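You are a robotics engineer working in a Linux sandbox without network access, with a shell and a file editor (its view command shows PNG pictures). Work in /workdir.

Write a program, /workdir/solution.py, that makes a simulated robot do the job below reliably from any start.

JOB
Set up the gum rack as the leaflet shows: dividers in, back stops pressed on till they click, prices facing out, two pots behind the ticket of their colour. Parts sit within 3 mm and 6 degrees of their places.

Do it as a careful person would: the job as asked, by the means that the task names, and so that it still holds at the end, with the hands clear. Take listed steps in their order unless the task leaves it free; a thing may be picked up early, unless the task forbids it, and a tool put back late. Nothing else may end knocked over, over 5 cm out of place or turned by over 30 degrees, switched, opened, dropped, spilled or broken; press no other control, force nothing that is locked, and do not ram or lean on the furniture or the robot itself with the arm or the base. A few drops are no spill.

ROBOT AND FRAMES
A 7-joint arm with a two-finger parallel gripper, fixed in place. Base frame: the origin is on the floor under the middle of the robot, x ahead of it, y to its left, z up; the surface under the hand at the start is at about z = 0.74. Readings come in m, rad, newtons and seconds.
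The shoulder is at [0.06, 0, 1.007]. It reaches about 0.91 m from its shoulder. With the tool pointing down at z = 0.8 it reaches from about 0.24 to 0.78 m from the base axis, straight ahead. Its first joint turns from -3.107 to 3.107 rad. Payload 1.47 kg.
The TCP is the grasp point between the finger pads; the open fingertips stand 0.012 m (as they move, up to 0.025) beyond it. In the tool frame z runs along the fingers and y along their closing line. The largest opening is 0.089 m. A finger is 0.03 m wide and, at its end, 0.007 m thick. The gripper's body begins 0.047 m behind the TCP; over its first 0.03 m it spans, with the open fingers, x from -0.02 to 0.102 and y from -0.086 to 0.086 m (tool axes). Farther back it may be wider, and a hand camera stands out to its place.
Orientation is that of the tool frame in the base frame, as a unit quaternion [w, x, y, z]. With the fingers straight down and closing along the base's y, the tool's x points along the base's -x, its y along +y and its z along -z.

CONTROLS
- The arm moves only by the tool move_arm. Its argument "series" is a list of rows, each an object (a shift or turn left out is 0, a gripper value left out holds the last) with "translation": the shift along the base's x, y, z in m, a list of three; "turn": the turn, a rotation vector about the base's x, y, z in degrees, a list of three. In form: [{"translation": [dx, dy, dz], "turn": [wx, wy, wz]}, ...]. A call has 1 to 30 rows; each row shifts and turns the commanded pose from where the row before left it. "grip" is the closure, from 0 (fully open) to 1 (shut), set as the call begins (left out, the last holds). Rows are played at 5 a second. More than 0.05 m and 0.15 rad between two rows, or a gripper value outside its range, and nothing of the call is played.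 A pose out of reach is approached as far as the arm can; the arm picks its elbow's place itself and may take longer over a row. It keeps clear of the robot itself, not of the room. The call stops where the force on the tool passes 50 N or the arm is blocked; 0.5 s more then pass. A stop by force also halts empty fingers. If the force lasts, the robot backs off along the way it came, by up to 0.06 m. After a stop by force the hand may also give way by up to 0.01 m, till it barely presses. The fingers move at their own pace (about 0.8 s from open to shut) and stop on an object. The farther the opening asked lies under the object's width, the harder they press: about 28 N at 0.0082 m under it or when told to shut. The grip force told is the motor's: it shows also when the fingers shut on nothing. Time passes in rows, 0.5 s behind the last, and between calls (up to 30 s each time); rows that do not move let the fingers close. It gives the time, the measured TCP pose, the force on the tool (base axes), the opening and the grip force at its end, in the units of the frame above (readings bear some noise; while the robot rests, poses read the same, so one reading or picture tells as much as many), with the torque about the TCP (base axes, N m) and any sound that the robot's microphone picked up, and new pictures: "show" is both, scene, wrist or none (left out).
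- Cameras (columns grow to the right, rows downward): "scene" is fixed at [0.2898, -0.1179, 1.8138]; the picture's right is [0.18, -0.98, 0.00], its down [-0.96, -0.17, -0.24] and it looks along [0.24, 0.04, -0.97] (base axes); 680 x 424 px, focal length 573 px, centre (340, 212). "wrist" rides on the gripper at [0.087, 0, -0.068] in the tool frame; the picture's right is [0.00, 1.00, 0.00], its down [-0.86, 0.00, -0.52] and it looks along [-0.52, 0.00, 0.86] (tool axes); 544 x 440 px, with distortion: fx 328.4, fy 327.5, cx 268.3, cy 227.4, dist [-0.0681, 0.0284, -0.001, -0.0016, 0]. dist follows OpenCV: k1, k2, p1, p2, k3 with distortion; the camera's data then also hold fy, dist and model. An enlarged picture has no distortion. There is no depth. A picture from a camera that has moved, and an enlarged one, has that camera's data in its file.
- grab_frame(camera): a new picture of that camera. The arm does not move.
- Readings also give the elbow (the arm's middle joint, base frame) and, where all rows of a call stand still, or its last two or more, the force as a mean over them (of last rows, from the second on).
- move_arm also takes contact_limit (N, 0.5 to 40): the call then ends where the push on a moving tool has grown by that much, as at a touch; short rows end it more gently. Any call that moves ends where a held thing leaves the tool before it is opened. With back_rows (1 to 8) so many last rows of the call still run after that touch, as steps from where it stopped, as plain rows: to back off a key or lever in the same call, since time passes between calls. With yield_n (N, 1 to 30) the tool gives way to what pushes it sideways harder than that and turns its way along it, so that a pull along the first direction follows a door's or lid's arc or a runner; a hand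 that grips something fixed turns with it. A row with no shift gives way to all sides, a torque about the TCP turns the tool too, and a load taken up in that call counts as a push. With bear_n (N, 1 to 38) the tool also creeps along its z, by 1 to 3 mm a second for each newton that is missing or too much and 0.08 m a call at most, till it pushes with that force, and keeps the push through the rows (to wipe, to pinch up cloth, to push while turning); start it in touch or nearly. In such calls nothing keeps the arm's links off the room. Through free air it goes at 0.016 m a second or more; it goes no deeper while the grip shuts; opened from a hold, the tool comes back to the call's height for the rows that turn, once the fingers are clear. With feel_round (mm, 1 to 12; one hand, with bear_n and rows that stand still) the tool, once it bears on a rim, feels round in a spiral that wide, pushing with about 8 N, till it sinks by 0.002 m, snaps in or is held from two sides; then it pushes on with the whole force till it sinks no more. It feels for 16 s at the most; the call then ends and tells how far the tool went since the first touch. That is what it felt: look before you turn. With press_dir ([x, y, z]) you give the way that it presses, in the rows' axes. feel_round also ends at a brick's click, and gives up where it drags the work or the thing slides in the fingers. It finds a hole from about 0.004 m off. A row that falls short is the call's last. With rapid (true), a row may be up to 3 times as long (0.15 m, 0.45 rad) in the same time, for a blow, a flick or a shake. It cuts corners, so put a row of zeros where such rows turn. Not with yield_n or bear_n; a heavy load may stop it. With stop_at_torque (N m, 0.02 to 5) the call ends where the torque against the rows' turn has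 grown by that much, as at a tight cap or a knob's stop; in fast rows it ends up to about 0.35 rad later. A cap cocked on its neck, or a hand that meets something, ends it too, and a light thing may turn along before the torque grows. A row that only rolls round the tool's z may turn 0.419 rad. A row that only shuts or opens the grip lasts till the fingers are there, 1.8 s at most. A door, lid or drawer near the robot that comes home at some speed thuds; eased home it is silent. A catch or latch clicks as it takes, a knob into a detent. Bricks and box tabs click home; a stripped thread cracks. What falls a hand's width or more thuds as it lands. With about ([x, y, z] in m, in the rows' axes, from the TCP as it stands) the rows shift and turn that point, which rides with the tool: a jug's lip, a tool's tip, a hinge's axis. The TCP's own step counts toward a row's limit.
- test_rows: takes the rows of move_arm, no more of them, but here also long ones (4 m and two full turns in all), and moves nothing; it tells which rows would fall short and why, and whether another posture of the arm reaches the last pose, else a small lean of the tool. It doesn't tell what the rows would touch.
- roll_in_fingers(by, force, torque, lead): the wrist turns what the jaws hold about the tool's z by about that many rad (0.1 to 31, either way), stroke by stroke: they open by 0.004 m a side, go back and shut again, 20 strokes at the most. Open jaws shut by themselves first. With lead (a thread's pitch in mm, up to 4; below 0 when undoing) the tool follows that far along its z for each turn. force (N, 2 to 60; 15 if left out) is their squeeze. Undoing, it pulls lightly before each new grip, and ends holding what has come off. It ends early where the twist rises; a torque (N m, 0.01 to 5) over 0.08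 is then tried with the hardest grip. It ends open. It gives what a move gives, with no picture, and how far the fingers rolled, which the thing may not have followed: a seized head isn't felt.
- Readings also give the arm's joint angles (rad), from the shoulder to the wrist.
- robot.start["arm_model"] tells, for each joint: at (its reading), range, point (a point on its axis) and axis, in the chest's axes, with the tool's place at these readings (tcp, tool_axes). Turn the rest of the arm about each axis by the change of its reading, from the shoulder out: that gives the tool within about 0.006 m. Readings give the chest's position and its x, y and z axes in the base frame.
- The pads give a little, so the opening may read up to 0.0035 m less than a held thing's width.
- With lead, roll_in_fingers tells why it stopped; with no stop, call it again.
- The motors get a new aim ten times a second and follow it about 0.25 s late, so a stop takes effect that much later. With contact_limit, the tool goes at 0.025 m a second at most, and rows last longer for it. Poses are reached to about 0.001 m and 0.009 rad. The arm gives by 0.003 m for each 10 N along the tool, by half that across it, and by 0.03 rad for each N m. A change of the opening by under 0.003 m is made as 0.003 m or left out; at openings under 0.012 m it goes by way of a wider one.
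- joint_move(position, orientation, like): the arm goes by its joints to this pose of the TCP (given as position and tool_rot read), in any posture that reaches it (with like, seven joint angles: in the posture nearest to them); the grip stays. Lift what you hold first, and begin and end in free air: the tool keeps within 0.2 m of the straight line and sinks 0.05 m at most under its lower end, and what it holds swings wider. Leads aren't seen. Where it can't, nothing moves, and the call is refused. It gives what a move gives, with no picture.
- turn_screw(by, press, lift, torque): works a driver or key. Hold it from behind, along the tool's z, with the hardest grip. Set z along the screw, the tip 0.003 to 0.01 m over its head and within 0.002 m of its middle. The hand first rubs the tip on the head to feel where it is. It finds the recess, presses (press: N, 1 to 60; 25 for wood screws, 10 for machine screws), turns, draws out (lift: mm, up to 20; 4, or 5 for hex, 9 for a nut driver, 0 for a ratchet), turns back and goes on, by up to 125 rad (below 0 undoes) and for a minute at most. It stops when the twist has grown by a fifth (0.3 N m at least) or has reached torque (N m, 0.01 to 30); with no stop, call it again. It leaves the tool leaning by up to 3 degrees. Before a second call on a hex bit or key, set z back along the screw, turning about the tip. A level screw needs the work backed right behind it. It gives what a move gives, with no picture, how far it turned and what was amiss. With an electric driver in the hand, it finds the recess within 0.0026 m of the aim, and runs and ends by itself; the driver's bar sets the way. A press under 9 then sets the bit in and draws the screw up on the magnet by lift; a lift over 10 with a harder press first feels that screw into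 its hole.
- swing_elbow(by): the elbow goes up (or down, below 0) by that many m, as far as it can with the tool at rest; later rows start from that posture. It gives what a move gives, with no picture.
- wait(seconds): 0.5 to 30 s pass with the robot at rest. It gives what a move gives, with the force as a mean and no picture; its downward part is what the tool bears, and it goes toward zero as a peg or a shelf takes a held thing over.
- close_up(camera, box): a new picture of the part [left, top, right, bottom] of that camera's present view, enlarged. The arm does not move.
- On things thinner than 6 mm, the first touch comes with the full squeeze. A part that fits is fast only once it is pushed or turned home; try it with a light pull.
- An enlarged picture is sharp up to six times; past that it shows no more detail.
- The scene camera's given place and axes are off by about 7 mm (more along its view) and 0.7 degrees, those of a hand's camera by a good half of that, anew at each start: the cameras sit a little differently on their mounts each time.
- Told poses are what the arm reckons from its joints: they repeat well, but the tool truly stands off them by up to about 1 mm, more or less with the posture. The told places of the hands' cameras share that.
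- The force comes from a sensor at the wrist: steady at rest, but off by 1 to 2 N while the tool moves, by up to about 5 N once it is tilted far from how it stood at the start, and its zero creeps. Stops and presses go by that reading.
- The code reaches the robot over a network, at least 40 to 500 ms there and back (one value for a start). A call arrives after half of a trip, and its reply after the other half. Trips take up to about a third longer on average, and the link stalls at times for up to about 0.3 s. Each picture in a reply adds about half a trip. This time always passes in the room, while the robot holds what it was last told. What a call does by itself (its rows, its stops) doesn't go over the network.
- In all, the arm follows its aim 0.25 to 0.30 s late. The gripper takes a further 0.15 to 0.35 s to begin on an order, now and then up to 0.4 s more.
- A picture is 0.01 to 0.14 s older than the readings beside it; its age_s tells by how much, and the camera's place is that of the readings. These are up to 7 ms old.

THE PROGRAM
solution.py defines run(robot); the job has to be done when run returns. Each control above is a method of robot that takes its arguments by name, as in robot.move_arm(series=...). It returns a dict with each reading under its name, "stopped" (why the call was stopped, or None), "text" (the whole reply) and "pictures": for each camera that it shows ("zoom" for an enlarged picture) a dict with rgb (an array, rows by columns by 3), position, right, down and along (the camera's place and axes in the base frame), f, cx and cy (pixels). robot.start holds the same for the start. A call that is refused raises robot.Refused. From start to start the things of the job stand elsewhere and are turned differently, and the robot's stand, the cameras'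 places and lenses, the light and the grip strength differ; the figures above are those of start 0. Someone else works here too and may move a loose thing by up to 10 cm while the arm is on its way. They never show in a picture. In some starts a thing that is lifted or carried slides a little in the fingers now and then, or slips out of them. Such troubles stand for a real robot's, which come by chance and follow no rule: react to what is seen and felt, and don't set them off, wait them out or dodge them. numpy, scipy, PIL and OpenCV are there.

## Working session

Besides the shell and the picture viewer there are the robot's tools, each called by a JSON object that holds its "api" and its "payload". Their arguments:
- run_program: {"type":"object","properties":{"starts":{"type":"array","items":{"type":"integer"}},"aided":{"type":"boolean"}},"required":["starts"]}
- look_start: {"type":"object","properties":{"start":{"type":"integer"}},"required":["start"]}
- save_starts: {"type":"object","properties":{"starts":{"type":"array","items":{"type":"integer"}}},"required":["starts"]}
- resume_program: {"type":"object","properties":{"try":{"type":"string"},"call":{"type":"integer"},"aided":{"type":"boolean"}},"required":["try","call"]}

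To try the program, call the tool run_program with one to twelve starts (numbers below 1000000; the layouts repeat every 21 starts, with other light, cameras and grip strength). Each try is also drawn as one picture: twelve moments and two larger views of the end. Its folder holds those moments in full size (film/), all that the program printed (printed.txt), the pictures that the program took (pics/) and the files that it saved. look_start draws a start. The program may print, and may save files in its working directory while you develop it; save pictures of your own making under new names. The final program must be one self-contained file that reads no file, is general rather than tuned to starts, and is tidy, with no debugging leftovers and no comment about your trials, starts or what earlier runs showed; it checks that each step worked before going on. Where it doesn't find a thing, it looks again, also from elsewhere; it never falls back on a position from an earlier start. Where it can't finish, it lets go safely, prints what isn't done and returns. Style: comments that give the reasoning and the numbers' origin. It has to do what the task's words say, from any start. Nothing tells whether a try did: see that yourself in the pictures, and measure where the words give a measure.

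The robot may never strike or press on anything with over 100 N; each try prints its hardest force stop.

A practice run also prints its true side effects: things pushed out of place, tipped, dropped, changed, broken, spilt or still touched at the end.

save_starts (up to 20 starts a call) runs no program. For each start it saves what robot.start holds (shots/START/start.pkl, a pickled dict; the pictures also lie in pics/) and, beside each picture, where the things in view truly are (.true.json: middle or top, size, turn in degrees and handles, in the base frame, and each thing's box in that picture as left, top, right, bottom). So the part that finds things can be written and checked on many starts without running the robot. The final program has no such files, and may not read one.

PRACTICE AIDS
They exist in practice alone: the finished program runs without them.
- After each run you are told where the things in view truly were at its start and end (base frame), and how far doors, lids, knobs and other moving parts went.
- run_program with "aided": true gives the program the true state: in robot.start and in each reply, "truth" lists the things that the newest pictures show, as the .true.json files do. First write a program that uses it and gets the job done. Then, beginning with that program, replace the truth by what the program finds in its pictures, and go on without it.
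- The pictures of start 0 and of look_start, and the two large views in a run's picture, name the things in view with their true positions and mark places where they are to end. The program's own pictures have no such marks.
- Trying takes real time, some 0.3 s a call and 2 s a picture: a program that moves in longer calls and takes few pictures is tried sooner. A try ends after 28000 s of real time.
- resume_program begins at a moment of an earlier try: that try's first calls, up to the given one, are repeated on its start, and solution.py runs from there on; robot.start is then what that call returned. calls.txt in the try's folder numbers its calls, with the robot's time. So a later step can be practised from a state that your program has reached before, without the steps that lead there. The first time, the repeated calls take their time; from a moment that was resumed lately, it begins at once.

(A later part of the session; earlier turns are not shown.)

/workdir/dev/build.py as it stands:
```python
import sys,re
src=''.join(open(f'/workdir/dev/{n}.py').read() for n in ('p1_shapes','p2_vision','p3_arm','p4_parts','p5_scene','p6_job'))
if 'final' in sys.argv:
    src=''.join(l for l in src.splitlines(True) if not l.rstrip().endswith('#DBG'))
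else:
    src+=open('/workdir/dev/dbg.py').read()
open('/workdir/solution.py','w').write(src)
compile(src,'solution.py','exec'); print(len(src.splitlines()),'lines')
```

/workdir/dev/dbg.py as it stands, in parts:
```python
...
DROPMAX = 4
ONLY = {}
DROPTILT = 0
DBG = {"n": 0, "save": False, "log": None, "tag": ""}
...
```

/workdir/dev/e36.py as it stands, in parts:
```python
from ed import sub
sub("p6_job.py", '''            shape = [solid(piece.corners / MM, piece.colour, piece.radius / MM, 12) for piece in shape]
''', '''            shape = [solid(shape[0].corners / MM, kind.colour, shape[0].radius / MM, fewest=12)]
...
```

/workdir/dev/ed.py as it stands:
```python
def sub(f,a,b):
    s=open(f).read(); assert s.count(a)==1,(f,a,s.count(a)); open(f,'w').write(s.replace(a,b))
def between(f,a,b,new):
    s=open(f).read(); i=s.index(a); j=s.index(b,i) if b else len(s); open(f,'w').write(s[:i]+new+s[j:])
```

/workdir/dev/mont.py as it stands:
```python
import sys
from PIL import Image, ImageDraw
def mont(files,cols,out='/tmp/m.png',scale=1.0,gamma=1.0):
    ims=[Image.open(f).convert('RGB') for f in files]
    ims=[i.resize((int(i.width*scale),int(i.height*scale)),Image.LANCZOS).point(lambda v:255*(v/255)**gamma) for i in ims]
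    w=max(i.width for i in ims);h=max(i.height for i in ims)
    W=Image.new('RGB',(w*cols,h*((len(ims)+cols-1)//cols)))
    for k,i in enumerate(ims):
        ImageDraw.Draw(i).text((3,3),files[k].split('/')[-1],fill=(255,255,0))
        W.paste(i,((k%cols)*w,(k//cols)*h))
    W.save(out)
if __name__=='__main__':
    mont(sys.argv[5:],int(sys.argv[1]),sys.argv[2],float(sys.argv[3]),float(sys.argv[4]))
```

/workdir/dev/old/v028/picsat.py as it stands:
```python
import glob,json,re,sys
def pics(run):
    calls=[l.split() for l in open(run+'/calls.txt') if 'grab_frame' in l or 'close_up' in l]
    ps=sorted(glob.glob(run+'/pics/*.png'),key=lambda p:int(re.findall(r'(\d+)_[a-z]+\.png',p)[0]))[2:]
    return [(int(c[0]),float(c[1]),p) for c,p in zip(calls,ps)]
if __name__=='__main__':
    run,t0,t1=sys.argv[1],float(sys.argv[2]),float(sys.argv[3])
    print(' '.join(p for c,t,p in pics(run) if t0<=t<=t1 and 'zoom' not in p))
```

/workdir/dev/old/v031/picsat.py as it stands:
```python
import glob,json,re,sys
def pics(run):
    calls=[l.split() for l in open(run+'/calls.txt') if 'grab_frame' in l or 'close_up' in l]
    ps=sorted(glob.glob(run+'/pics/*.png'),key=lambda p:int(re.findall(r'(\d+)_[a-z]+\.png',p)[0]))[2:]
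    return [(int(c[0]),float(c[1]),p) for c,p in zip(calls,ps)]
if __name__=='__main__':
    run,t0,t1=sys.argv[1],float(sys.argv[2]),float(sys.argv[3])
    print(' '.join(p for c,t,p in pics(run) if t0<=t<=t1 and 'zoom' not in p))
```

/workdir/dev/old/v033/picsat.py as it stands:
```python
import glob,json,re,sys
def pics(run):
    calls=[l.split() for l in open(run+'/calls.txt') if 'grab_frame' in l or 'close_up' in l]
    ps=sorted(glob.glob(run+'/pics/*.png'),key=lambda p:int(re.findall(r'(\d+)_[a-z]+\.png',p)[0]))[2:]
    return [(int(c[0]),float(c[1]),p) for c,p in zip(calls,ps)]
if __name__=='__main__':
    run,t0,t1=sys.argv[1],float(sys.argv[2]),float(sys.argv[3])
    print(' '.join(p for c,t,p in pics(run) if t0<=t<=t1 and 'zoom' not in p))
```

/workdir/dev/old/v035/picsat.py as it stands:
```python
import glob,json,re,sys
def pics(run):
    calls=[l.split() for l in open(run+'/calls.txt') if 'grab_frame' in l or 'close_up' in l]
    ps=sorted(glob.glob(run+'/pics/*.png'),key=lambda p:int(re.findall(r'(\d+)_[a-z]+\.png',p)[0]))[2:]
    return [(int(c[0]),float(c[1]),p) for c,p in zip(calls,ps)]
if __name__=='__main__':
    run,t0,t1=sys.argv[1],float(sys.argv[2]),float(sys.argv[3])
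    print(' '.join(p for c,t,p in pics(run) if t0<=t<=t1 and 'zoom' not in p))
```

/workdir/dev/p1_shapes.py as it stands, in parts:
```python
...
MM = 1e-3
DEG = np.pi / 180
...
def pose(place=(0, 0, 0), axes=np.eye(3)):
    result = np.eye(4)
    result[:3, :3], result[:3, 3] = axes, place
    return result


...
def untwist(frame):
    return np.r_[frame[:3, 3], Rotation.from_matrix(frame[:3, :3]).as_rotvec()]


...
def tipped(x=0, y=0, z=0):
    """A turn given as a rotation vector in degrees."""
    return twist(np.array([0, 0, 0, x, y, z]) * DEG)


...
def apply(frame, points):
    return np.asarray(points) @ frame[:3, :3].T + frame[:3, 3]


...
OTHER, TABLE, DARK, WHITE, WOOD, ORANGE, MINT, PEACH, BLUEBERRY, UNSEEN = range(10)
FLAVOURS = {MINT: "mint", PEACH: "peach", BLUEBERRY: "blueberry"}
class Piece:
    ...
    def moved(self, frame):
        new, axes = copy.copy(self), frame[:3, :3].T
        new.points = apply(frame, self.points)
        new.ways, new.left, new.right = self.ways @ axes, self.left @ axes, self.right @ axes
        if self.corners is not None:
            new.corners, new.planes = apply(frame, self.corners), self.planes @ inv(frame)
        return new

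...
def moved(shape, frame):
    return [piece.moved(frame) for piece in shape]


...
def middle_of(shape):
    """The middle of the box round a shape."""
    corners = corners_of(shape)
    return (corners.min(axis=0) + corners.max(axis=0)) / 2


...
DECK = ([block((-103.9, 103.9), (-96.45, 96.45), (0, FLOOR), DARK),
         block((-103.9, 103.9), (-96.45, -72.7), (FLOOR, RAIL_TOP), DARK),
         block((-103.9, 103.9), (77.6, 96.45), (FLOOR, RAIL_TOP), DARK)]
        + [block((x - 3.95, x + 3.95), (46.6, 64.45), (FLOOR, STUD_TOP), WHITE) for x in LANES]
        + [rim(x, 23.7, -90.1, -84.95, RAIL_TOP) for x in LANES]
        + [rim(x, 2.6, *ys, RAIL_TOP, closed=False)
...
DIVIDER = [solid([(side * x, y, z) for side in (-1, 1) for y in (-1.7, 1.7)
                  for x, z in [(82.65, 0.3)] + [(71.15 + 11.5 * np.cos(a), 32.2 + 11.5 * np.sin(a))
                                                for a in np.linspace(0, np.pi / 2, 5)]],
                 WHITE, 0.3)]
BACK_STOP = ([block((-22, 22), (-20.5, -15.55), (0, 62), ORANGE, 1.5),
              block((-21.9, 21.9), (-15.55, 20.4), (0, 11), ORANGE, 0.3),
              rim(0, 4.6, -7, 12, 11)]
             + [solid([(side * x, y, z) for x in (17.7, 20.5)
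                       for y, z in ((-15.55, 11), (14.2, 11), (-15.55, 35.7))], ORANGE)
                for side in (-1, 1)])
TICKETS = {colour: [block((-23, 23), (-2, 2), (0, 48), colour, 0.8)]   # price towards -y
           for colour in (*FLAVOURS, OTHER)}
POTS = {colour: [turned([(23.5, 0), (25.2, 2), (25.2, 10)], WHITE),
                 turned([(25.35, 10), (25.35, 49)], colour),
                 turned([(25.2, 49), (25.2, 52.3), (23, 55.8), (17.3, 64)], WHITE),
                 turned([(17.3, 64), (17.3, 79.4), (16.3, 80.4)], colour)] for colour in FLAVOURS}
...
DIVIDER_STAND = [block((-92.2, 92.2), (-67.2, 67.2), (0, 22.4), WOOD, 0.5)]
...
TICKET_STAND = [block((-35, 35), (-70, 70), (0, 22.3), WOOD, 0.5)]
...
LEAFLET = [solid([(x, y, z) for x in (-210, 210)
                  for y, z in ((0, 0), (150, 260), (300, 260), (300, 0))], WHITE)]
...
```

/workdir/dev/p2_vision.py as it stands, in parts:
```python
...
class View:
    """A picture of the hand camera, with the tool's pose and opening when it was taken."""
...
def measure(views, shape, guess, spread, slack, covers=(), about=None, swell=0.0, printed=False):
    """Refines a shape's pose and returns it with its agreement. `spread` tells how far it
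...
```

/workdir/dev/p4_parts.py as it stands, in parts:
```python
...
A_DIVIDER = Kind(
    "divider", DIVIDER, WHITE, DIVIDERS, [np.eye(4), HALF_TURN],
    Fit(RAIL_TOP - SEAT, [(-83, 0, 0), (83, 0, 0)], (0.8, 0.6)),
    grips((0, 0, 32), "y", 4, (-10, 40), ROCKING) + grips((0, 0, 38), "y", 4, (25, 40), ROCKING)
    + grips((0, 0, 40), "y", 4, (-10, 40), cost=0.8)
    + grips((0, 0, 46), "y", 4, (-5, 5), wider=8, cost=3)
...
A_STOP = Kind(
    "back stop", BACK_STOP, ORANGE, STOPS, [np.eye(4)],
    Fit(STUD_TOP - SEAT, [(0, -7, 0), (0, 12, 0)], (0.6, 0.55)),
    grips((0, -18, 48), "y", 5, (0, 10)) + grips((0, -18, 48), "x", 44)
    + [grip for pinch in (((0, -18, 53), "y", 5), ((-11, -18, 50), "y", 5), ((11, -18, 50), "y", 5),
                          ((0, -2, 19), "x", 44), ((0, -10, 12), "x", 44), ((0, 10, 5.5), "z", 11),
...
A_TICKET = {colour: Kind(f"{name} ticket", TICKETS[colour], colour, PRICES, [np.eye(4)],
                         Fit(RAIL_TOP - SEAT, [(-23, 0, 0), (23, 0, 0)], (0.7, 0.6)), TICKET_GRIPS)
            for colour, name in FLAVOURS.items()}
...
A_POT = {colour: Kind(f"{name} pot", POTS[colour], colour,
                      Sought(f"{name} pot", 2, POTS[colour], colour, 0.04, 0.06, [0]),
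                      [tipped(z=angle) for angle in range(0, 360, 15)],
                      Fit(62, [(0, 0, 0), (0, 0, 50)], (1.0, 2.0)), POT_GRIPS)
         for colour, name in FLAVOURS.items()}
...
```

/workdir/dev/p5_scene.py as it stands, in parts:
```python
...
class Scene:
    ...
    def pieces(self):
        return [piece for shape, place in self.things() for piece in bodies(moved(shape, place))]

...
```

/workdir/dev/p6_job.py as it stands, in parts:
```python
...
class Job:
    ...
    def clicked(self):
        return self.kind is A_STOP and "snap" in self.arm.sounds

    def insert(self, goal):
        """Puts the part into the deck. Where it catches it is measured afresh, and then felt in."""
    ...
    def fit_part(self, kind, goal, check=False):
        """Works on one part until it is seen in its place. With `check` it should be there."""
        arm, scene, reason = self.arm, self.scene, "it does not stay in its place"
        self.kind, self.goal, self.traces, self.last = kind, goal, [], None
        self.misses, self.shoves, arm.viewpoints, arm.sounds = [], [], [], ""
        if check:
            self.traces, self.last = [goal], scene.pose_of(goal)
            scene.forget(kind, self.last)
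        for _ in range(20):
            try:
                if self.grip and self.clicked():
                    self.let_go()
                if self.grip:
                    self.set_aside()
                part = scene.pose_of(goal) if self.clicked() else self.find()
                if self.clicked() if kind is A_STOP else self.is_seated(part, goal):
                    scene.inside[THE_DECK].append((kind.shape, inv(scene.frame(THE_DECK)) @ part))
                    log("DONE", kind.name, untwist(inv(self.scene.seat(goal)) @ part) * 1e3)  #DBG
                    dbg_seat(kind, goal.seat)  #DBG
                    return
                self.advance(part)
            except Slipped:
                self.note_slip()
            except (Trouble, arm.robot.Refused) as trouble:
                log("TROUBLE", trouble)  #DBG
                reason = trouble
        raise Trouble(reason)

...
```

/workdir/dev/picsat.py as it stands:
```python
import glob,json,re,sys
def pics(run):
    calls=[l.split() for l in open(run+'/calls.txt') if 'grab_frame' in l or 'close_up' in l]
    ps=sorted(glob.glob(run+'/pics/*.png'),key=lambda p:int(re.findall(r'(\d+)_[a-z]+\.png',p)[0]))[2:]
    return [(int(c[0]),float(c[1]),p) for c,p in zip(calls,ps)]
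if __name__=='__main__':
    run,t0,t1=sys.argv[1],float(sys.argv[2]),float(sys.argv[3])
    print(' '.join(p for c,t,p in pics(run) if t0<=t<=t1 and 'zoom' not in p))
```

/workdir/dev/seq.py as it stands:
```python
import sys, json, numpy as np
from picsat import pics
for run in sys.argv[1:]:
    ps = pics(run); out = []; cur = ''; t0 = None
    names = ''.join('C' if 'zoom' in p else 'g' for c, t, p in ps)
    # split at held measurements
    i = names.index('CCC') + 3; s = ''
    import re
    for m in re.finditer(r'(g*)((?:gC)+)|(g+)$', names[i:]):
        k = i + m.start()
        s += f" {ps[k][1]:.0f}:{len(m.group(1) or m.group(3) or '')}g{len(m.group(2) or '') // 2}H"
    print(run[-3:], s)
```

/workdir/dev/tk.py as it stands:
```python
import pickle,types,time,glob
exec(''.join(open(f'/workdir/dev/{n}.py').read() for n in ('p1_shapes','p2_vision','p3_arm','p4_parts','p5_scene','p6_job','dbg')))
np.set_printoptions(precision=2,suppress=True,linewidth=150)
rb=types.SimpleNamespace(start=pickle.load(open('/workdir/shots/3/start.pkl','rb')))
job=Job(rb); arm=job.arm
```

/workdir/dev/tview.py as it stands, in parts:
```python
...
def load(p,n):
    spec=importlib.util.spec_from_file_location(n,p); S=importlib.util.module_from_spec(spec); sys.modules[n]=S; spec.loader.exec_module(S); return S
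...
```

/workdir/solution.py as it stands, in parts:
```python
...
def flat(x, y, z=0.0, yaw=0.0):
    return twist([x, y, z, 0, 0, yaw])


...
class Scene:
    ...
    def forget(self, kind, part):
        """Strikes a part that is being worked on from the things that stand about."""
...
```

View /workdir/runs/040_start271/film.png

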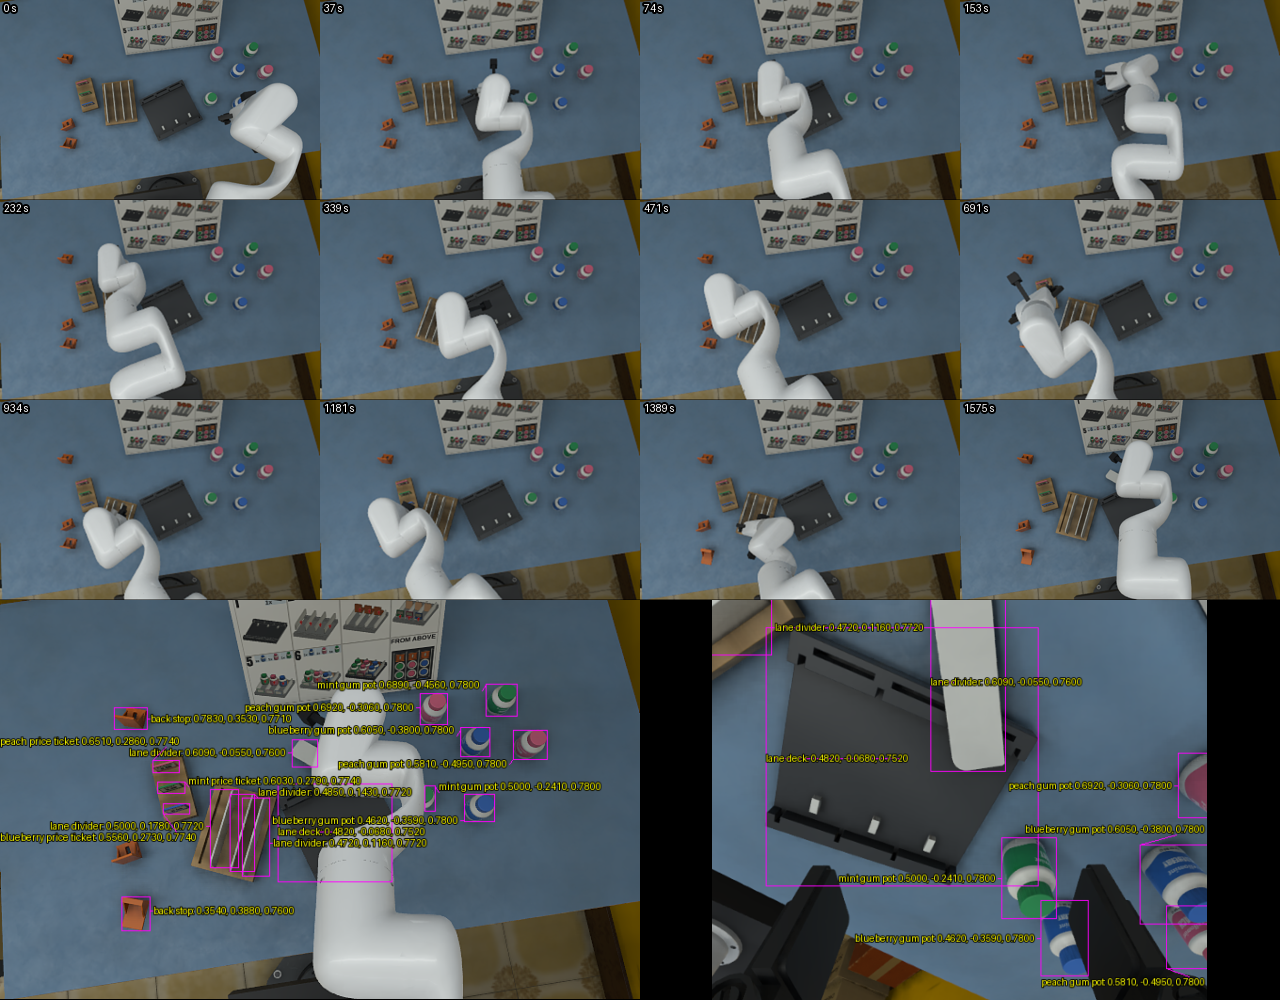

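```bash
cd /workdir; python3 dev/seq.py runs/040_start2{62,63,64,65,66,67,68,69,70,71,72}; P="python3 dev/picsat.py"; python3 dev/mont.py 6 dev/m.png 0.48 0.8 $($P runs/040_start271 48 330)
```

```text
262  16:3g1H 56:2g2H 97:3g2H 143:3g2H 192:3g2H 247:5g2H 311:2g4H 408:5g2H 475:4g2H 535:6g2H 612:6g2H 694:4g2H 744:3g2H 790:3g2H 837:3g2H 885:3g2H 932:3g2H 980:13g0H
263  44:2g6H 131:3g4H 177:3g2H 215:3g2H 260:3g2H 319:2g2H 365:3g2H 401:2g2H 449:4g2H 504:6g2H 574:6g2H 639:4g2H 682:3g2H 721:3g2H 759:3g2H 806:3g2H 846:3g2H 888:14g0H
264  46:2g2H 95:3g2H 142:3g4H 203:3g2H 247:3g2H 302:2g2H 360:3g2H 408:2g2H 458:4g2H 525:6g2H 597:6g2H 666:4g2H 716:3g2H 762:3g2H 808:3g2H 853:3g2H 894:3g2H 938:13g0H
265  45:2g2H 86:3g2H 131:3g2H 172:3g2H 220:3g2H 273:2g2H 319:3g2H 365:2g2H 408:4g2H 465:6g2H 531:6g2H 597:4g2H 644:3g2H 681:3g2H 719:3g2H 765:3g2H 807:3g2H 849:13g0H
266  15:3g1H 52:2g2H 98:3g2H 138:3g2H 187:3g2H 231:3g2H 285:2g2H 329:2g2H 374:4g2H 429:6g2H 502:6g2H 566:4g2H 614:3g2H 656:3g2H 699:3g2H 750:3g2H 799:3g2H 844:13g0H
267  83:2g2H 125:3g2H 169:3g2H 218:3g10H 346:2g2H 376:2g2H 421:3g2H 477:2g2H 532:3g2H 587:2g2H 645:4g2H 713:6g2H 794:6g2H 868:4g2H 919:3g2H 966:3g2H 1011:3g2H 1070:3g2H 1115:3g2H 1165:13g0H
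268  91:2g4H 146:3g2H 188:3g2H 234:3g2H 284:3g2H 347:2g2H 406:2g2H 464:4g2H 529:6g2H 601:6g2H 672:4g2H 723:3g2H 768:3g2H 817:3g2H 865:3g2H 913:3g2H 955:12g2H 1080:13g0H
269  45:2g2H 82:3g2H 124:3g4H 183:3g2H 228:3g2H 279:2g2H 327:3g2H 379:2g2H 423:4g2H 475:6g2H 541:6g2H 607:4g2H 653:3g2H 696:3g2H 736:4g2H 782:3g2H 824:3g2H 867:13g0H
270  48:2g2H 93:3g2H 144:3g2H 185:3g2H 236:3g2H 298:2g2H 356:3g1H 392:1g1H 410:2g2H 442:2g2H 499:4g2H 557:6g2H 624:6g2H 703:4g2H 756:3g2H 798:3g2H 842:3g2H 890:3g2H 935:3g2H 983:13g0H
271  54:114g1H 1451:4g2H 1503:7g0H
272  47:4g2H 111:3g2H 150:3g2H 199:3g2H 247:3g2H 308:2g2H 360:3g2H 404:2g2H 457:4g2H 516:6g2H 581:6g2H 657:12g2H 780:5g2H 844:3g2H 888:3g2H 931:3g2H 975:3g2H 1015:3g2H 1056:13g0H
```

View /workdir/dev/m.png

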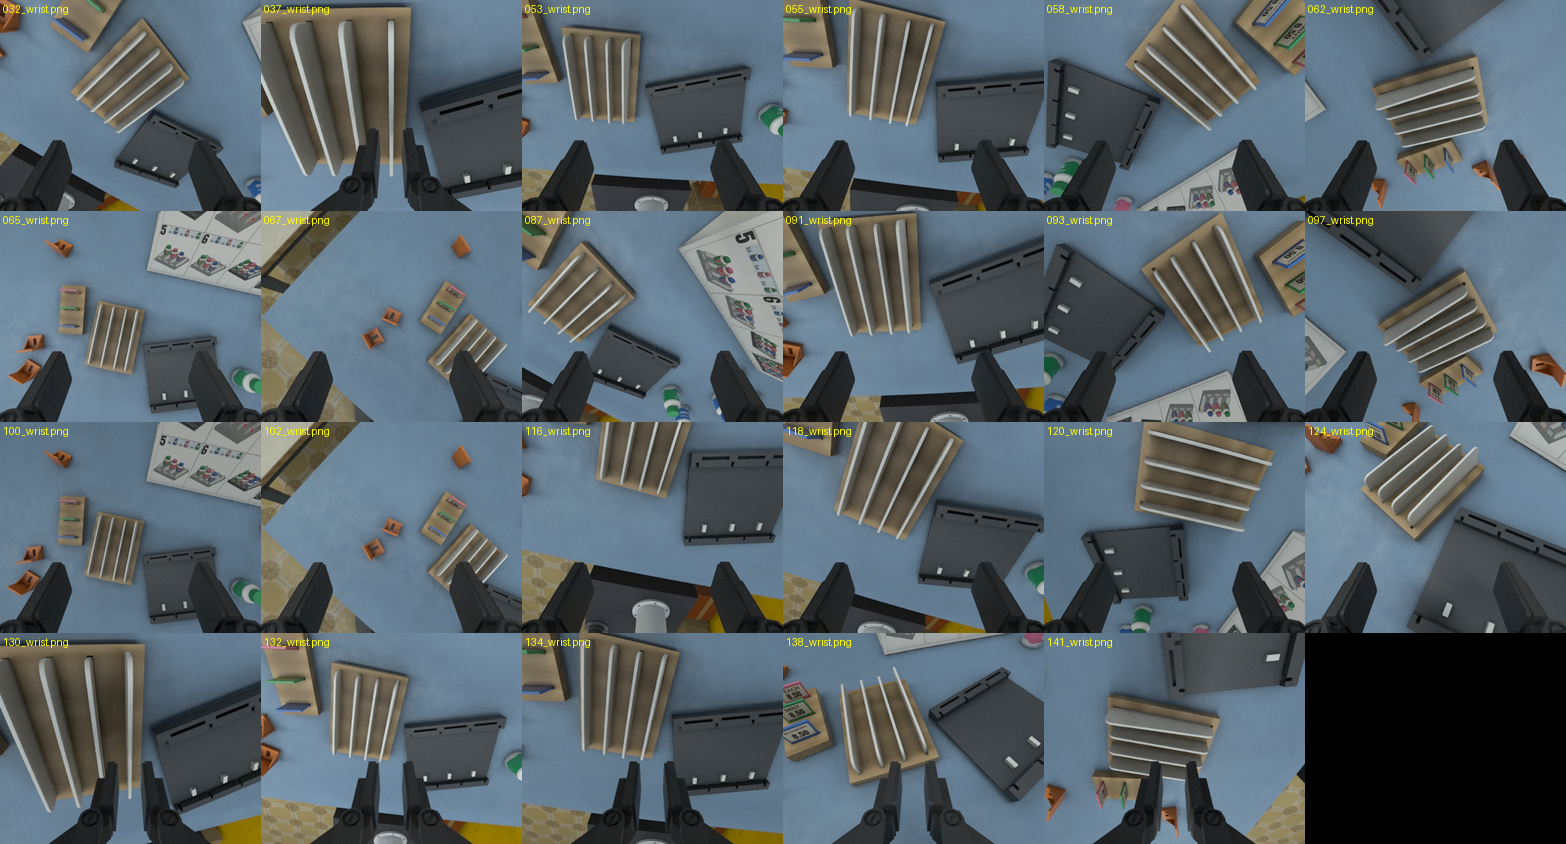

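```bash
cd /workdir; sed -n 22,95p runs/040_start271/calls.txt | awk '{printf "%s %s %s; ", $1,$2,substr($4,1,4)} END {print ""}'; python3 - <<'EOF'
import sys,json; sys.path.insert(0,'dev')
from picsat import pics
for c,t,p in pics('runs/040_start271')[6:34]:
    j=json.load(open(p[:-4]+'.json')); print(c,t,p[-13:], [round(x,3) for x in j['position']],[round(x,2) for x in j['along']])
EOF
cat dev/replay.py | head -40
```

```text
22 50.9 clos; 23 53.9 move; 24 54.2 grab; 25 56.9 move; 26 59.2 move; 27 61.5 move; 28 61.8 grab; 29 63.3 move; 30 66.4 move; 31 67.7 move; 32 69.1 move; 33 71.0 move; 34 72.7 move; 35 74.1 move; 36 76.0 move; 37 77.3 move; 38 79.4 move; 39 80.8 move; 40 81.2 grab; 41 82.9 move; 42 83.2 grab; 43 87.7 move; 44 88.1 grab; 45 95.2 move; 46 96.2 move; 47 96.5 grab; 48 115.5 move; 49 115.8 grab; 50 118.5 move; 51 118.8 grab; 52 123.3 move; 53 126.4 move; 54 127.7 move; 55 130.0 join; 56 131.3 move; 57 135.2 move; 58 139.5 move; 59 146.2 move; 60 153.1 move; 61 158.2 move; 62 160.0 move; 63 161.7 move; 64 163.8 move; 65 167.1 move; 66 167.4 grab; 67 170.2 move; 68 171.9 join; 69 172.2 grab; 70 177.3 move; 71 177.6 grab; 72 184.7 move; 73 186.6 move; 74 186.9 grab; 75 206.2 move; 76 206.5 grab; 77 209.2 move; 78 209.5 grab; 79 213.8 move; 80 216.9 move; 81 220.2 move; 82 223.2 move; 83 224.5 move; 84 228.3 move; 85 230.0 move; 86 231.9 move; 87 233.3 move; 88 235.4 move; 89 237.9 move; 90 238.2 grab; 91 240.1 move; 92 240.4 grab; 93 243.7 move; 94 244.1 grab; 95 248.2 move; 
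20 43.7 /027_zoom.png [0.417, -0.182, 0.956] [0.26, 0.45, -0.86]
22 50.9 /030_zoom.png [0.457, 0.059, 0.955] [0.1, -0.51, -0.86]
24 54.2 032_wrist.png [0.631, 0.226, 1.039] [-0.36, -0.37, -0.86]
28 61.8 037_wrist.png [0.634, 0.092, 0.908] [-0.51, 0.01, -0.86]
40 81.2 053_wrist.png [0.672, 0.059, 1.054] [-0.52, -0.05, -0.86]
42 83.2 055_wrist.png [0.637, 0.122, 1.012] [-0.5, -0.1, -0.86]
44 88.1 058_wrist.png [0.467, 0.182, 1.012] [0.35, -0.38, -0.85]
47 96.5 062_wrist.png [0.503, 0.005, 1.012] [0.16, 0.49, -0.86]
49 115.8 065_wrist.png [0.584, 0.106, 1.205] [0.05, 0.01, -1.0]
51 118.8 067_wrist.png [0.461, 0.354, 1.204] [0.04, 0.03, -1.0]
66 167.4 087_wrist.png [0.749, 0.15, 1.054] [-0.33, -0.4, -0.85]
69 172.2 091_wrist.png [0.625, 0.082, 1.005] [-0.52, 0.04, -0.86]
71 177.6 093_wrist.png [0.437, 0.151, 1.005] [0.43, -0.29, -0.86]
74 186.9 097_wrist.png [0.461, 0.003, 1.005] [0.29, 0.43, -0.86]
76 206.5 100_wrist.png [0.584, 0.106, 1.204] [0.05, 0.01, -1.0]
78 209.5 102_wrist.png [0.462, 0.354, 1.204] [0.03, 0.03, -1.0]
90 238.2 116_wrist.png [0.546, 0.132, 1.054] [-0.49, -0.14, -0.86]
92 240.4 118_wrist.png [0.613, 0.139, 1.005] [-0.47, -0.23, -0.85]
94 244.1 120_wrist.png [0.498, 0.196, 1.004] [0.11, -0.51, -0.86]
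97 250.2 124_wrist.png [0.426, 0.011, 0.995] [0.24, 0.21, -0.95]
102 276.3 130_wrist.png [0.637, 0.123, 0.921] [-0.52, -0.16, -0.84]
104 279.1 132_wrist.png [0.679, 0.115, 1.054] [-0.51, -0.09, -0.86]
106 281.2 134_wrist.png [0.636, 0.114, 1.004] [-0.51, -0.1, -0.86]
109 287.7 138_wrist.png [0.378, 0.146, 0.98] [0.46, -0.15, -0.88]
112 293.9 141_wrist.png [0.553, -0.007, 1.004] [-0.11, 0.51, -0.85]
126 339.5 158_wrist.png [0.451, -0.034, 1.054] [-0.12, 0.5, -0.86]
128 344.2 160_wrist.png [0.485, 0.251, 1.005] [-0.38, -0.36, -0.85]
131 350.1 163_wrist.png [0.32, 0.239, 1.005] [0.43, -0.28, -0.86]
import sys, json, pickle, glob, importlib.util, numpy as np, cv2
from PIL import Image
spec=importlib.util.spec_from_file_location('sol','/workdir/solution.py'); S=importlib.util.module_from_spec(spec); sys.modules['sol']=S; spec.loader.exec_module(S)
from numpy.linalg import inv, norm
from scipy.spatial.transform import Rotation
def pic(path):
    j=json.load(open(path[:-3]+'json')); j['rgb']=np.array(Image.open(path).convert('RGB')); return j
def campose(j):
    return S.pose(j['position'], Rotation.from_matrix(np.transpose([j[k] for k in ('right','down','along')])).as_matrix())
def told_mount(start):
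    r=pickle.load(open(f'/workdir/shots/{start}/start.pkl','rb'))
    tool=S.pose(r['position'],Rotation.from_quat(np.roll(r['tool_rot'],-1)).as_matrix())
    return inv(tool)@campose(r['pictures']['wrist'])
def view(path,told,mount,opening=0.0888):
    j=pic(path); return S.View(j,campose(j)@inv(told),opening,mount,S.table_gain(j['rgb']))
class Tools:
    """tool pose from a picture's told camera place, fitted on a debug run of the same start"""
    def __init__(self, run):
        from scipy.optimize import least_squares
        ds=[pickle.load(open(f,'rb')) for f in sorted(glob.glob(run+'/held*.pkl'))]
        self.ref=told_mount(0); self.mount=ds[-1]['mount']; self.last=ds[-1]
        cams=[campose(d['pics'][0]) for d in ds]
        def res(x):
            self.x=x
            return np.concatenate([S.step_between(self.tool(c),d['tool'])*(1,1,1,.3,.3,.3) for c,d in zip(cams,ds)]+[x*0.03])
        r=least_squares(res,np.zeros(12),loss='soft_l1',f_scale=3e-4); self.x=r.x; print('tools rms',np.sqrt((r.fun**2).mean())*1e3)
    def tool(self,c): return S.stepped(c,self.x[:6])@S.twist(self.x[6:])@inv(self.ref)
    def view(self,path,opening=0.0888):
        j=pic(path); return S.View(j,self.tool(campose(j)),opening,self.mount,S.table_gain(j['rgb']))
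```

```bash
cd /workdir; d=runs/040_start271/pics; python3 dev/mont.py 3 dev/m.png 1.0 0.8 $d/037_wrist.png $d/053_wrist.png $d/055_wrist.png $d/058_wrist.png $d/062_wrist.png $d/087_wrist.png
```

```text
(no output)
```

View /workdir/dev/m.png

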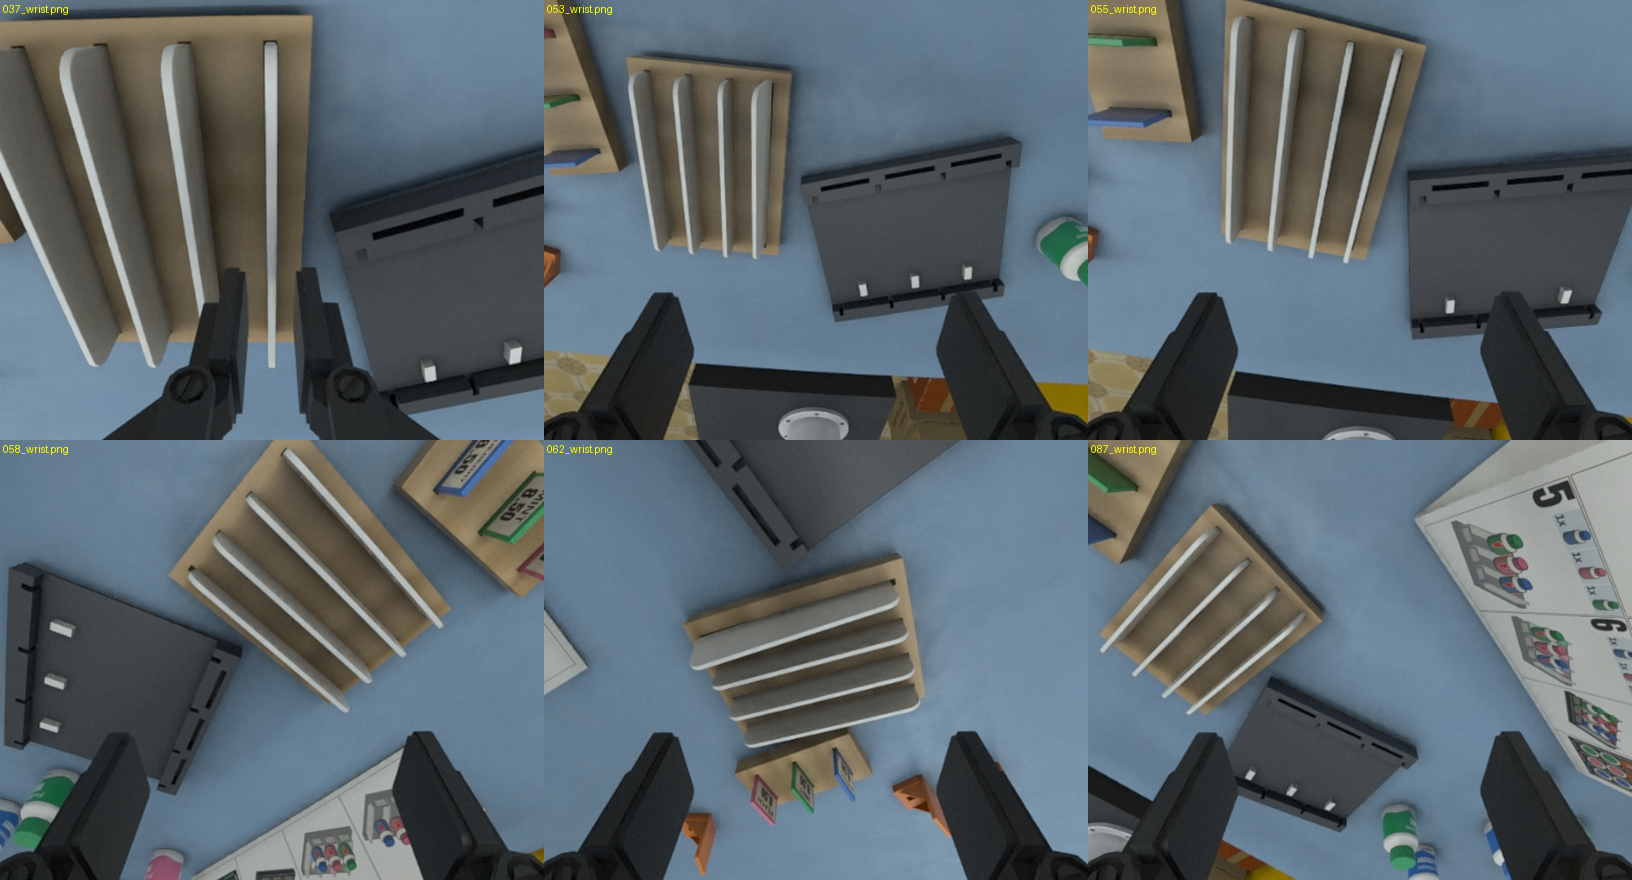

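```bash
cd /workdir/dev; cat >> dbg.py <<'EOF'
PRESET = (0.548, 0.092)
def dbg_preset(job):
    if not PRESET or DBG.get("preset"): return
    DBG["preset"] = True
    last = flat(*PRESET, 0.75)
    job.scene.forget(job.kind, last); job.last = last; job.arm.headroom = 0.18
EOF
python3 - <<'EOF'
from ed import sub
sub('p6_job.py', "        for _ in range(20):\n            try:\n                if self.grip and self.clicked():", "        dbg_preset(self)  #DBG\n        for _ in range(20):\n            try:\n                if self.grip and self.clicked():")
EOF
sed -i 's/^ONLY = {}/ONLY = {"divider": 1}/' dbg.py; python3 build.py; sed -i 's/        for _ in range(20):$/        for _ in range(3):/' ../solution.py; grep -n -A1 "dbg_preset(self)" ../solution.py
```

```text
2525 lines
2324:        dbg_preset(self)  #DBG
2325-        for _ in range(3):
```

{"api": "resume_program", "payload": {"try": "040_start271", "call": 40, "aided": true}}

```text
start 271: the program ran to its end; ended at 440 s after 131 calls; force stops 0; side effects: none; picture: runs/041_start271/film.png
truly, at the start (base frame, m): lane deck middle [0.482, -0.068, 0.752], turned 107.0 degrees; lane divider middle [0.549, 0.194, 0.772], turned -91.0 degrees; lane divider middle [0.549, 0.16, 0.772], turned -91.0 degrees; lane divider middle [0.548, 0.126, 0.772], turned -91.0 degrees; lane divider middle [0.548, 0.092, 0.772], turned -91.0 degrees; mint price ticket middle [0.603, 0.279, 0.774], turned -82.0 degrees; mint gum pot middle [0.689, -0.456, 0.78], turned -176.0 degrees; mint gum pot middle [0.5, -0.241, 0.78], turned -9.0 degrees; peach price ticket middle [0.651, 0.286, 0.774], turned -82.0 degrees; peach gum pot middle [0.692, -0.306, 0.78], turned 17.0 degrees; peach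 gum pot middle [0.581, -0.495, 0.78], turned -81.0 degrees; blueberry price ticket middle [0.556, 0.273, 0.774], turned -82.0 degrees; blueberry gum pot middle [0.605, -0.38, 0.78], turned 50.0 degrees; blueberry gum pot middle [0.462, -0.359, 0.78], turned 32.0 degrees; back stop middle [0.408, 0.37, 0.771], turned -109.0 degrees; back stop middle [0.783, 0.353, 0.771], turned -108.0 degrees
truly, at the end (base frame, m): lane deck middle [0.482, -0.068, 0.752], turned 107.0 degrees; lane divider middle [0.487, 0.212, 0.772], turned -119.0 degrees; lane divider middle [0.47, 0.183, 0.772], turned -119.0 degrees; lane divider middle [0.508, -0.158, 0.773], turned 107.0 degrees; lane divider middle [0.436, 0.126, 0.772], turned -120.0 degrees; mint price ticket middle [0.603, 0.279, 0.774], turned -82.0 degrees; mint gum pot middle [0.689, -0.456, 0.78], turned -176.0 degrees; mint gum pot middle [0.5, -0.241, 0.78], turned -9.0 degrees; peach price ticket middle [0.651, 0.286, 0.774], turned -82.0 degrees; peach gum pot middle [0.692, -0.306, 0.78], turned 17.0 degrees; peach gum pot middle [0.581, -0.495, 0.78], turned -81.0 degrees; blueberry price ticket middle [0.556, 0.273, 0.774], turned -82.0 degrees; blueberry gum pot middle [0.605, -0.38, 0.78], turned 50.0 degrees; blueberry gum pot middle [0.462, -0.359, 0.78], turned 32.0 degrees; back stop middle [0.408, 0.37, 0.771], turned -109.0 degrees; back stop middle [0.783, 0.353, 0.771], turned -108.0 degrees
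Not done: divider (it does not stay in its place).
```

```bash
cd /workdir; grep -v "^      t\|^   fit\|  cand\|situp" runs/041_start271/log.txt | sed -n '/^calibrated/,$p' | cut -c1-190 | awk '/attitude/ {n++; if (n>4) next} !/attitude/ {n=0} {print}' | head -70
```

```text
calibrated [0.86 -0.38 -1.83 -1.28 -8.44 0.21] [1.00 0.95 0.94 0.94] <482.0 -68.2 739.6|0.0 0.1 107.4>
HUNT divider None [531.28 94.35] [530.24 271.85]
  attitude <541.2 94.0 761.1|1.2 13.5 178.0> 0.38 0.49 759.90
  attitude <546.6 99.9 805.4|-1.6 -177.6 12.3> 0.38 0.58 759.26
  attitude <540.1 134.9 800.2|0.4 -152.7 91.5> 0.16 0.38 775.46
  attitude <539.3 96.4 781.3|0.5 92.5 153.8> 0.15 0.43 779.67
  settled <546.4 96.3 805.6|0.4 180.0 0.0> 0.52 0.58 761.59
FOUND divider <546.6 99.9 805.4|-1.6 -177.6 12.3>
    truth-est [-4.35 -0.99 5.65] -91.00 178.80 9
  seated? 291.92 171.82
  by rest inf 3776 None
DRAG divider <543.9 66.3 792.0|-104.6 -97.9 -43.3> [109.63 -48.81 0.00]
  SHOT drag 1 []
HUNT divider None [521.41 102.16]
  attitude <499.8 107.8 829.9|-7.7 117.2 -15.7> 0.34 0.45 742.57
  attitude <535.8 100.1 802.0|77.0 -20.1 -155.4> 0.36 0.49 737.61
  attitude <546.8 95.8 786.8|-0.4 24.4 177.1> 0.47 0.51 785.81
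  attitude <539.9 102.7 812.7|2.0 178.4 -23.5> 0.46 0.69 769.45
  settled <540.2 96.1 814.4|-1.1 -180.0 0.0> 0.39 0.69 770.41
FOUND divider <539.9 102.7 812.7|2.0 178.4 -23.5>
    truth-est [-11.11 2.70 13.22] -91.00 178.80 9
  seated? 294.87 165.02
  by rest inf 960 None
PUSH-NUDGE divider <644.5 94.8 793.8|125.9 -128.6 -0.0> [-130.97 2.80 0.00]
  SHOT push 2 []
HUNT divider None [501.97 109.64] [399.19 168.18] [415.19 207.89] [424.94 241.18] [460.77 263.77] [414.61 400.89] [472.86 437.57] [380.15 454.17]
  attitude <456.4 172.1 766.2|24.8 -19.4 -31.8> 0.22 0.37 749.58
  attitude <451.0 176.1 802.6|0.1 -166.4 57.8> 0.11 0.19 762.43
  attitude <386.6 207.1 780.0|-83.7 139.5 -38.9> 0.09 0.18 737.57
  attitude <445.3 149.1 764.3|-2.4 60.7 168.7> 0.13 0.25 760.68
  settled <454.0 156.6 750.3|-0.0 0.0 -29.5> 0.70 0.66 750.34
FOUND divider <454.0 156.6 750.3|-0.0 0.0 -29.5>
    truth-est [1.29 -2.22 -0.34] -120.00 -29.50 8
  seated? 382.77 0.00
take divider <454.0 156.6 750.3|-0.0 0.0 -29.5> grip <-4.7 0.0 44.9|177.3 0.0 31.3> 4.00 -6.00 lean 20.00
  hover <452.8 152.9 750.3|-5.1 1.4 -29.7> [0.79 -3.78 -0.01 -91.71 0.03 -4.35] 0.99
    truth-est [0.50 -0.43 -0.28] -120.00 -29.70 8
  at grasp [-0.46 -0.57 0.09 3.72 -2.22 -4.44] [0.70 0.14 -0.21 2.47 -0.68 0.53 1.58]
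  gripped 4.00
  lifted 4.00 None [0.40 0.40 -0.50]
put deck <507.5 -157.7 751.0|-0.1 -0.0 -162.6> lean 20.08
  held [0.21 -0.03 -0.01 -0.02 -0.17 -3.10] 1.00
    truth-est [-0.22 0.28 0.18] 108.00 -162.40 0
  deck <481.8 -68.3 739.6|0.0 0.1 107.4> 0.98
  held [0.21 -0.02 -0.01 0.00 -0.07 -3.24] 1.00
    truth-est [-0.20 0.00 0.39] 107.00 -162.90 0
  deck <482.1 -68.2 739.2|-0.0 -0.0 107.4> 0.95
  line 0.99 0.70 [1.00 0.00 0.00 1.00 1.00 1.00]
  line 2.44 0.63 [0.00 0.00 0.00 -2.00 0.00 -1.00]
  line 0.46 0.46 [0.00 0.00 0.00 0.00 0.00 0.00]
  down 1.43 stopped in row 4: the force on the tool changed by as much as was asked; the commanded pose now lies on the row's line, as far along as the tool got [-0.47 -0.04 1.43 4.05 -14.93
```

```bash
cd /workdir/dev; cat tstr2.py; ls ../runs/*/stray*.pkl | wc -l; ls -d ../runs/*/stray001.pkl | cut -d/ -f3 | cut -d_ -f1 | uniq -c | tr '\n' ' '; nproc; cat base.py | head -30
```

```text
exec(open('/workdir/dev/tk.py').read())
import sys
KINDS={k.name:k for k in [A_DIVIDER,A_STOP,*A_TICKET.values(),*A_POT.values()]}
shapes = [DECK, DIVIDER, BACK_STOP, DIVIDER_STAND, TICKET_STAND, *TICKETS.values(), *POTS.values()]
out=[]; log=lambda *a:out.append(a)
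PLAIN=float(sys.argv[1]); res={}
fs=[f for f,n,ok in pickle.load(open('/tmp/strays.pkl','rb')) if 'ticket' in n][::-1][::2]
for f in fs:
    d=pickle.load(open(f,'rb')); kind=KINDS[d['name']]
    views=[View(dict(p,rgb=cv2.imdecode(p['rgb'],1)),t,d['w'],d['mount'],g) for p,t,g in zip(d['pics'],d['tools'],d['gain'])]
    sc=job.scene; arm.level=d['level']; arm.leaflet=d['leaflet']; sc.things=lambda:[(shapes[i],p) for i,p in d['things']]
    known=[p for p in sc.pieces() if p.colour in {kind.colour, OTHER, *FLAVOURS}]+moved(LEAFLET,arm.leaflet)
    DBG['truth']=d['truth']; out.clear()
    part=sc.make_out(kind,d['centre'],known,views)
    st=[a for a in out if a[0]=='  settled']
    res[f]=None if part is None else (part,dbg_near(kind,part),st[0][2:4],heights(kind.shape,part)[0]-arm.level)
    pickle.dump(res,open(f'/tmp/str_{sys.argv[1]}.pkl','wb'))
780
      1 012       5 013       3 014       6 015       4 016       4 017       5 018       4 019       4 020       4 021       4 022       1 024       1 026       3 027       1 029       2 030       3 031       1 033       3 034       1 041 2
import numpy as np, cv2, pickle
from scipy.spatial.transform import Rotation as Rot
def quat_R(q):
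    return Rot.from_quat([q[1],q[2],q[3],q[0]]).as_matrix()
def R_quat(R):
    q=Rot.from_matrix(R).as_quat(); return [q[3],q[0],q[1],q[2]]
def wrap(a): return (a+np.pi)%(2*np.pi)-np.pi
def down_R(h, pitch=0.0):
    return Rot.from_euler('z',h).as_matrix()@np.diag([1.0,-1.0,-1.0])@Rot.from_euler('y',pitch).as_matrix()
class Arm:
    def __init__(s,robot):
        s.r=robot; s.last=robot.start; s.m=robot.start['arm_model']; s.chest=np.array(robot.start['chest position'])
    @property
    def p(s): return np.array(s.last['position'])
    @property
    def R(s): return quat_R(s.last['tool_rot'])
    @property
    def q(s): return np.array(s.last['joint angles'])
    def fk(s,q):
        m=s.m; R=np.eye(3); t=np.zeros(3); ax=[];pt=[]
        for i in range(7):
            a=np.array(m['axis'][i]); a=a/np.linalg.norm(a); c=np.array(m['point'][i])
            ax.append(R@a); pt.append(R@c+t)
            E=Rot.from_rotvec(a*(q[i]-m['at'][i])).as_matrix()
            t=R@(c-E@c)+t; R=R@E
        p=R@np.array(m['tcp'])+t
        J=np.array([np.r_[np.cross(a,p-c),a] for a,c in zip(ax,pt)]).T
        return p+s.chest,R@np.array(m['tool_axes']).T,J
    def ik(s,p,R):
        az=np.arctan2(p[1],p[0]-0.06); h=np.arctan2(R[1,1],R[0,1])+np.pi/2
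```

```bash
cd /workdir/dev; cat tk.py; cat > tmk.py <<'EOF'
exec(open('/workdir/dev/tk.py').read())
KINDS={k.name:k for k in [A_DIVIDER,A_STOP,*A_TICKET.values(),*A_POT.values()]}
shapes = [DECK, DIVIDER, BACK_STOP, DIVIDER_STAND, TICKET_STAND, *TICKETS.values(), *POTS.values()]
def load(f):
    d=pickle.load(open(f,'rb')); kind=KINDS[d['name']]
    views=[View(dict(p,rgb=cv2.imdecode(p['rgb'],1)),t,d['w'],d['mount'],g) for p,t,g in zip(d['pics'],d['tools'],d['gain'])]
    sc=job.scene; arm.level=d['level']; arm.leaflet=d['leaflet']; sc.things=lambda:[(shapes[i],p) for i,p in d['things']]
    alike = {ORANGE} if kind is A_STOP else {kind.colour, OTHER, *FLAVOURS}
    known=[p for p in sc.pieces() if p.colour in alike]+moved(LEAFLET,arm.leaflet)
    DBG['truth']=d['truth']
    return d,kind,views,known,sc
EOF
cat > /tmp/a.py <<'EOF'
exec(open('/workdir/dev/tmk.py').read())
for n in (1,2):
    d,kind,views,known,sc=load(f'/workdir/runs/041_start271/stray00{n}.pkl')
    print([t for t in d['truth'] if 'divider' in t['name']])
    print([(i,untwist(p).round(3)) for i,p in d['things'] if i in (1,3)])
    t=min([t for t in d['truth'] if 'divider' in t['name']],key=lambda t:t['centre'][1])
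    mid=middle_of(kind.shape)
    for lean in (-9,9):
        g=flat(*t['centre'],(t['yaw']+90)*DEG)@tipped(x=lean)@pose(-mid)
        for slack in (6*MM,2*MM):
            g,a=measure(views,kind.shape,g,(5*MM,)*3+(0.1,)*3,slack,sc.pieces(),pose(apply(g,mid)))
            log(lean,slack,g,a)
EOF
python3 /tmp/a.py
```

```text
import pickle,types,time,glob
exec(''.join(open(f'/workdir/dev/{n}.py').read() for n in ('p1_shapes','p2_vision','p3_arm','p4_parts','p5_scene','p6_job','dbg')))
np.set_printoptions(precision=2,suppress=True,linewidth=150)
rb=types.SimpleNamespace(start=pickle.load(open('/workdir/shots/3/start.pkl','rb')))
job=Job(rb); arm=job.arm
[{'name': 'lane divider', 'centre': [0.549, 0.194, 0.772], 'size': [0.004, 0.166, 0.044], 'yaw': -91.0, 'tilt': 0, 'foot_top_z': [0.75, 0.794]}, {'name': 'lane divider', 'centre': [0.549, 0.161, 0.772], 'size': [0.004, 0.166, 0.044], 'yaw': -91.0, 'tilt': 0, 'foot_top_z': [0.75, 0.794]}, {'name': 'lane divider', 'centre': [0.548, 0.127, 0.772], 'size': [0.004, 0.166, 0.044], 'yaw': -91.0, 'tilt': 0, 'foot_top_z': [0.75, 0.794]}, {'name': 'lane divider', 'centre': [0.55, 0.095, 0.778], 'size': [0.004, 0.166, 0.044], 'yaw': -91.0, 'tilt': 9, 'foot_top_z': [0.75, 0.806]}]
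[(3, array([ 0.55,  0.14,  0.74,  0.  , -0.  , -0.01])), (1, array([ 0.55,  0.13,  0.75,  0.  , -0.  , -0.01])), (1, array([ 0.55,  0.16,  0.75,  0.  , -0.  , -0.01])), (1, array([ 0.55,  0.2 ,  0.75,  0.  , -0.  , -0.01]))]
-9 0.01 <551.7 92.7 755.2|-7.8 -4.1 -0.5> 0.96
-9 0.00 <551.7 92.6 755.3|-7.9 -4.1 -0.5> 0.97
9 0.01 <551.7 92.8 755.2|-7.6 -4.1 -0.5> 0.96
9 0.00 <551.7 92.6 755.3|-7.9 -4.1 -0.5> 0.97
[{'name': 'lane divider', 'centre': [0.55, 0.195, 0.772], 'size': [0.004, 0.166, 0.044], 'yaw': -91.0, 'tilt': 0, 'foot_top_z': [0.75, 0.794]}, {'name': 'lane divider', 'centre': [0.549, 0.161, 0.772], 'size': [0.004, 0.166, 0.044], 'yaw': -91.0, 'tilt': 0, 'foot_top_z': [0.75, 0.794]}, {'name': 'lane divider', 'centre': [0.549, 0.127, 0.772], 'size': [0.004, 0.166, 0.044], 'yaw': -91.0, 'tilt': 0, 'foot_top_z': [0.75, 0.794]}, {'name': 'lane divider', 'centre': [0.551, 0.096, 0.778], 'size': [0.004, 0.166, 0.044], 'yaw': -91.0, 'tilt': 9, 'foot_top_z': [0.75, 0.806]}]
[(3, array([ 0.55,  0.14,  0.74,  0.  , -0.  , -0.01])), (1, array([ 0.55,  0.13,  0.75,  0.  , -0.  , -0.01])), (1, array([ 0.55,  0.16,  0.75,  0.  , -0.  , -0.01])), (1, array([ 0.55,  0.2 ,  0.75,  0.  , -0.  , -0.01]))]
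-9 0.01 <551.5 92.9 755.8|-7.6 -3.9 -0.4> 0.92
-9 0.00 <551.3 92.9 755.8|-7.6 -3.9 -0.4> 0.92
9 0.01 <551.5 93.2 755.7|-7.3 -3.9 -0.4> 0.93
9 0.00 <551.3 93.0 755.8|-7.6 -3.9 -0.4> 0.92
```

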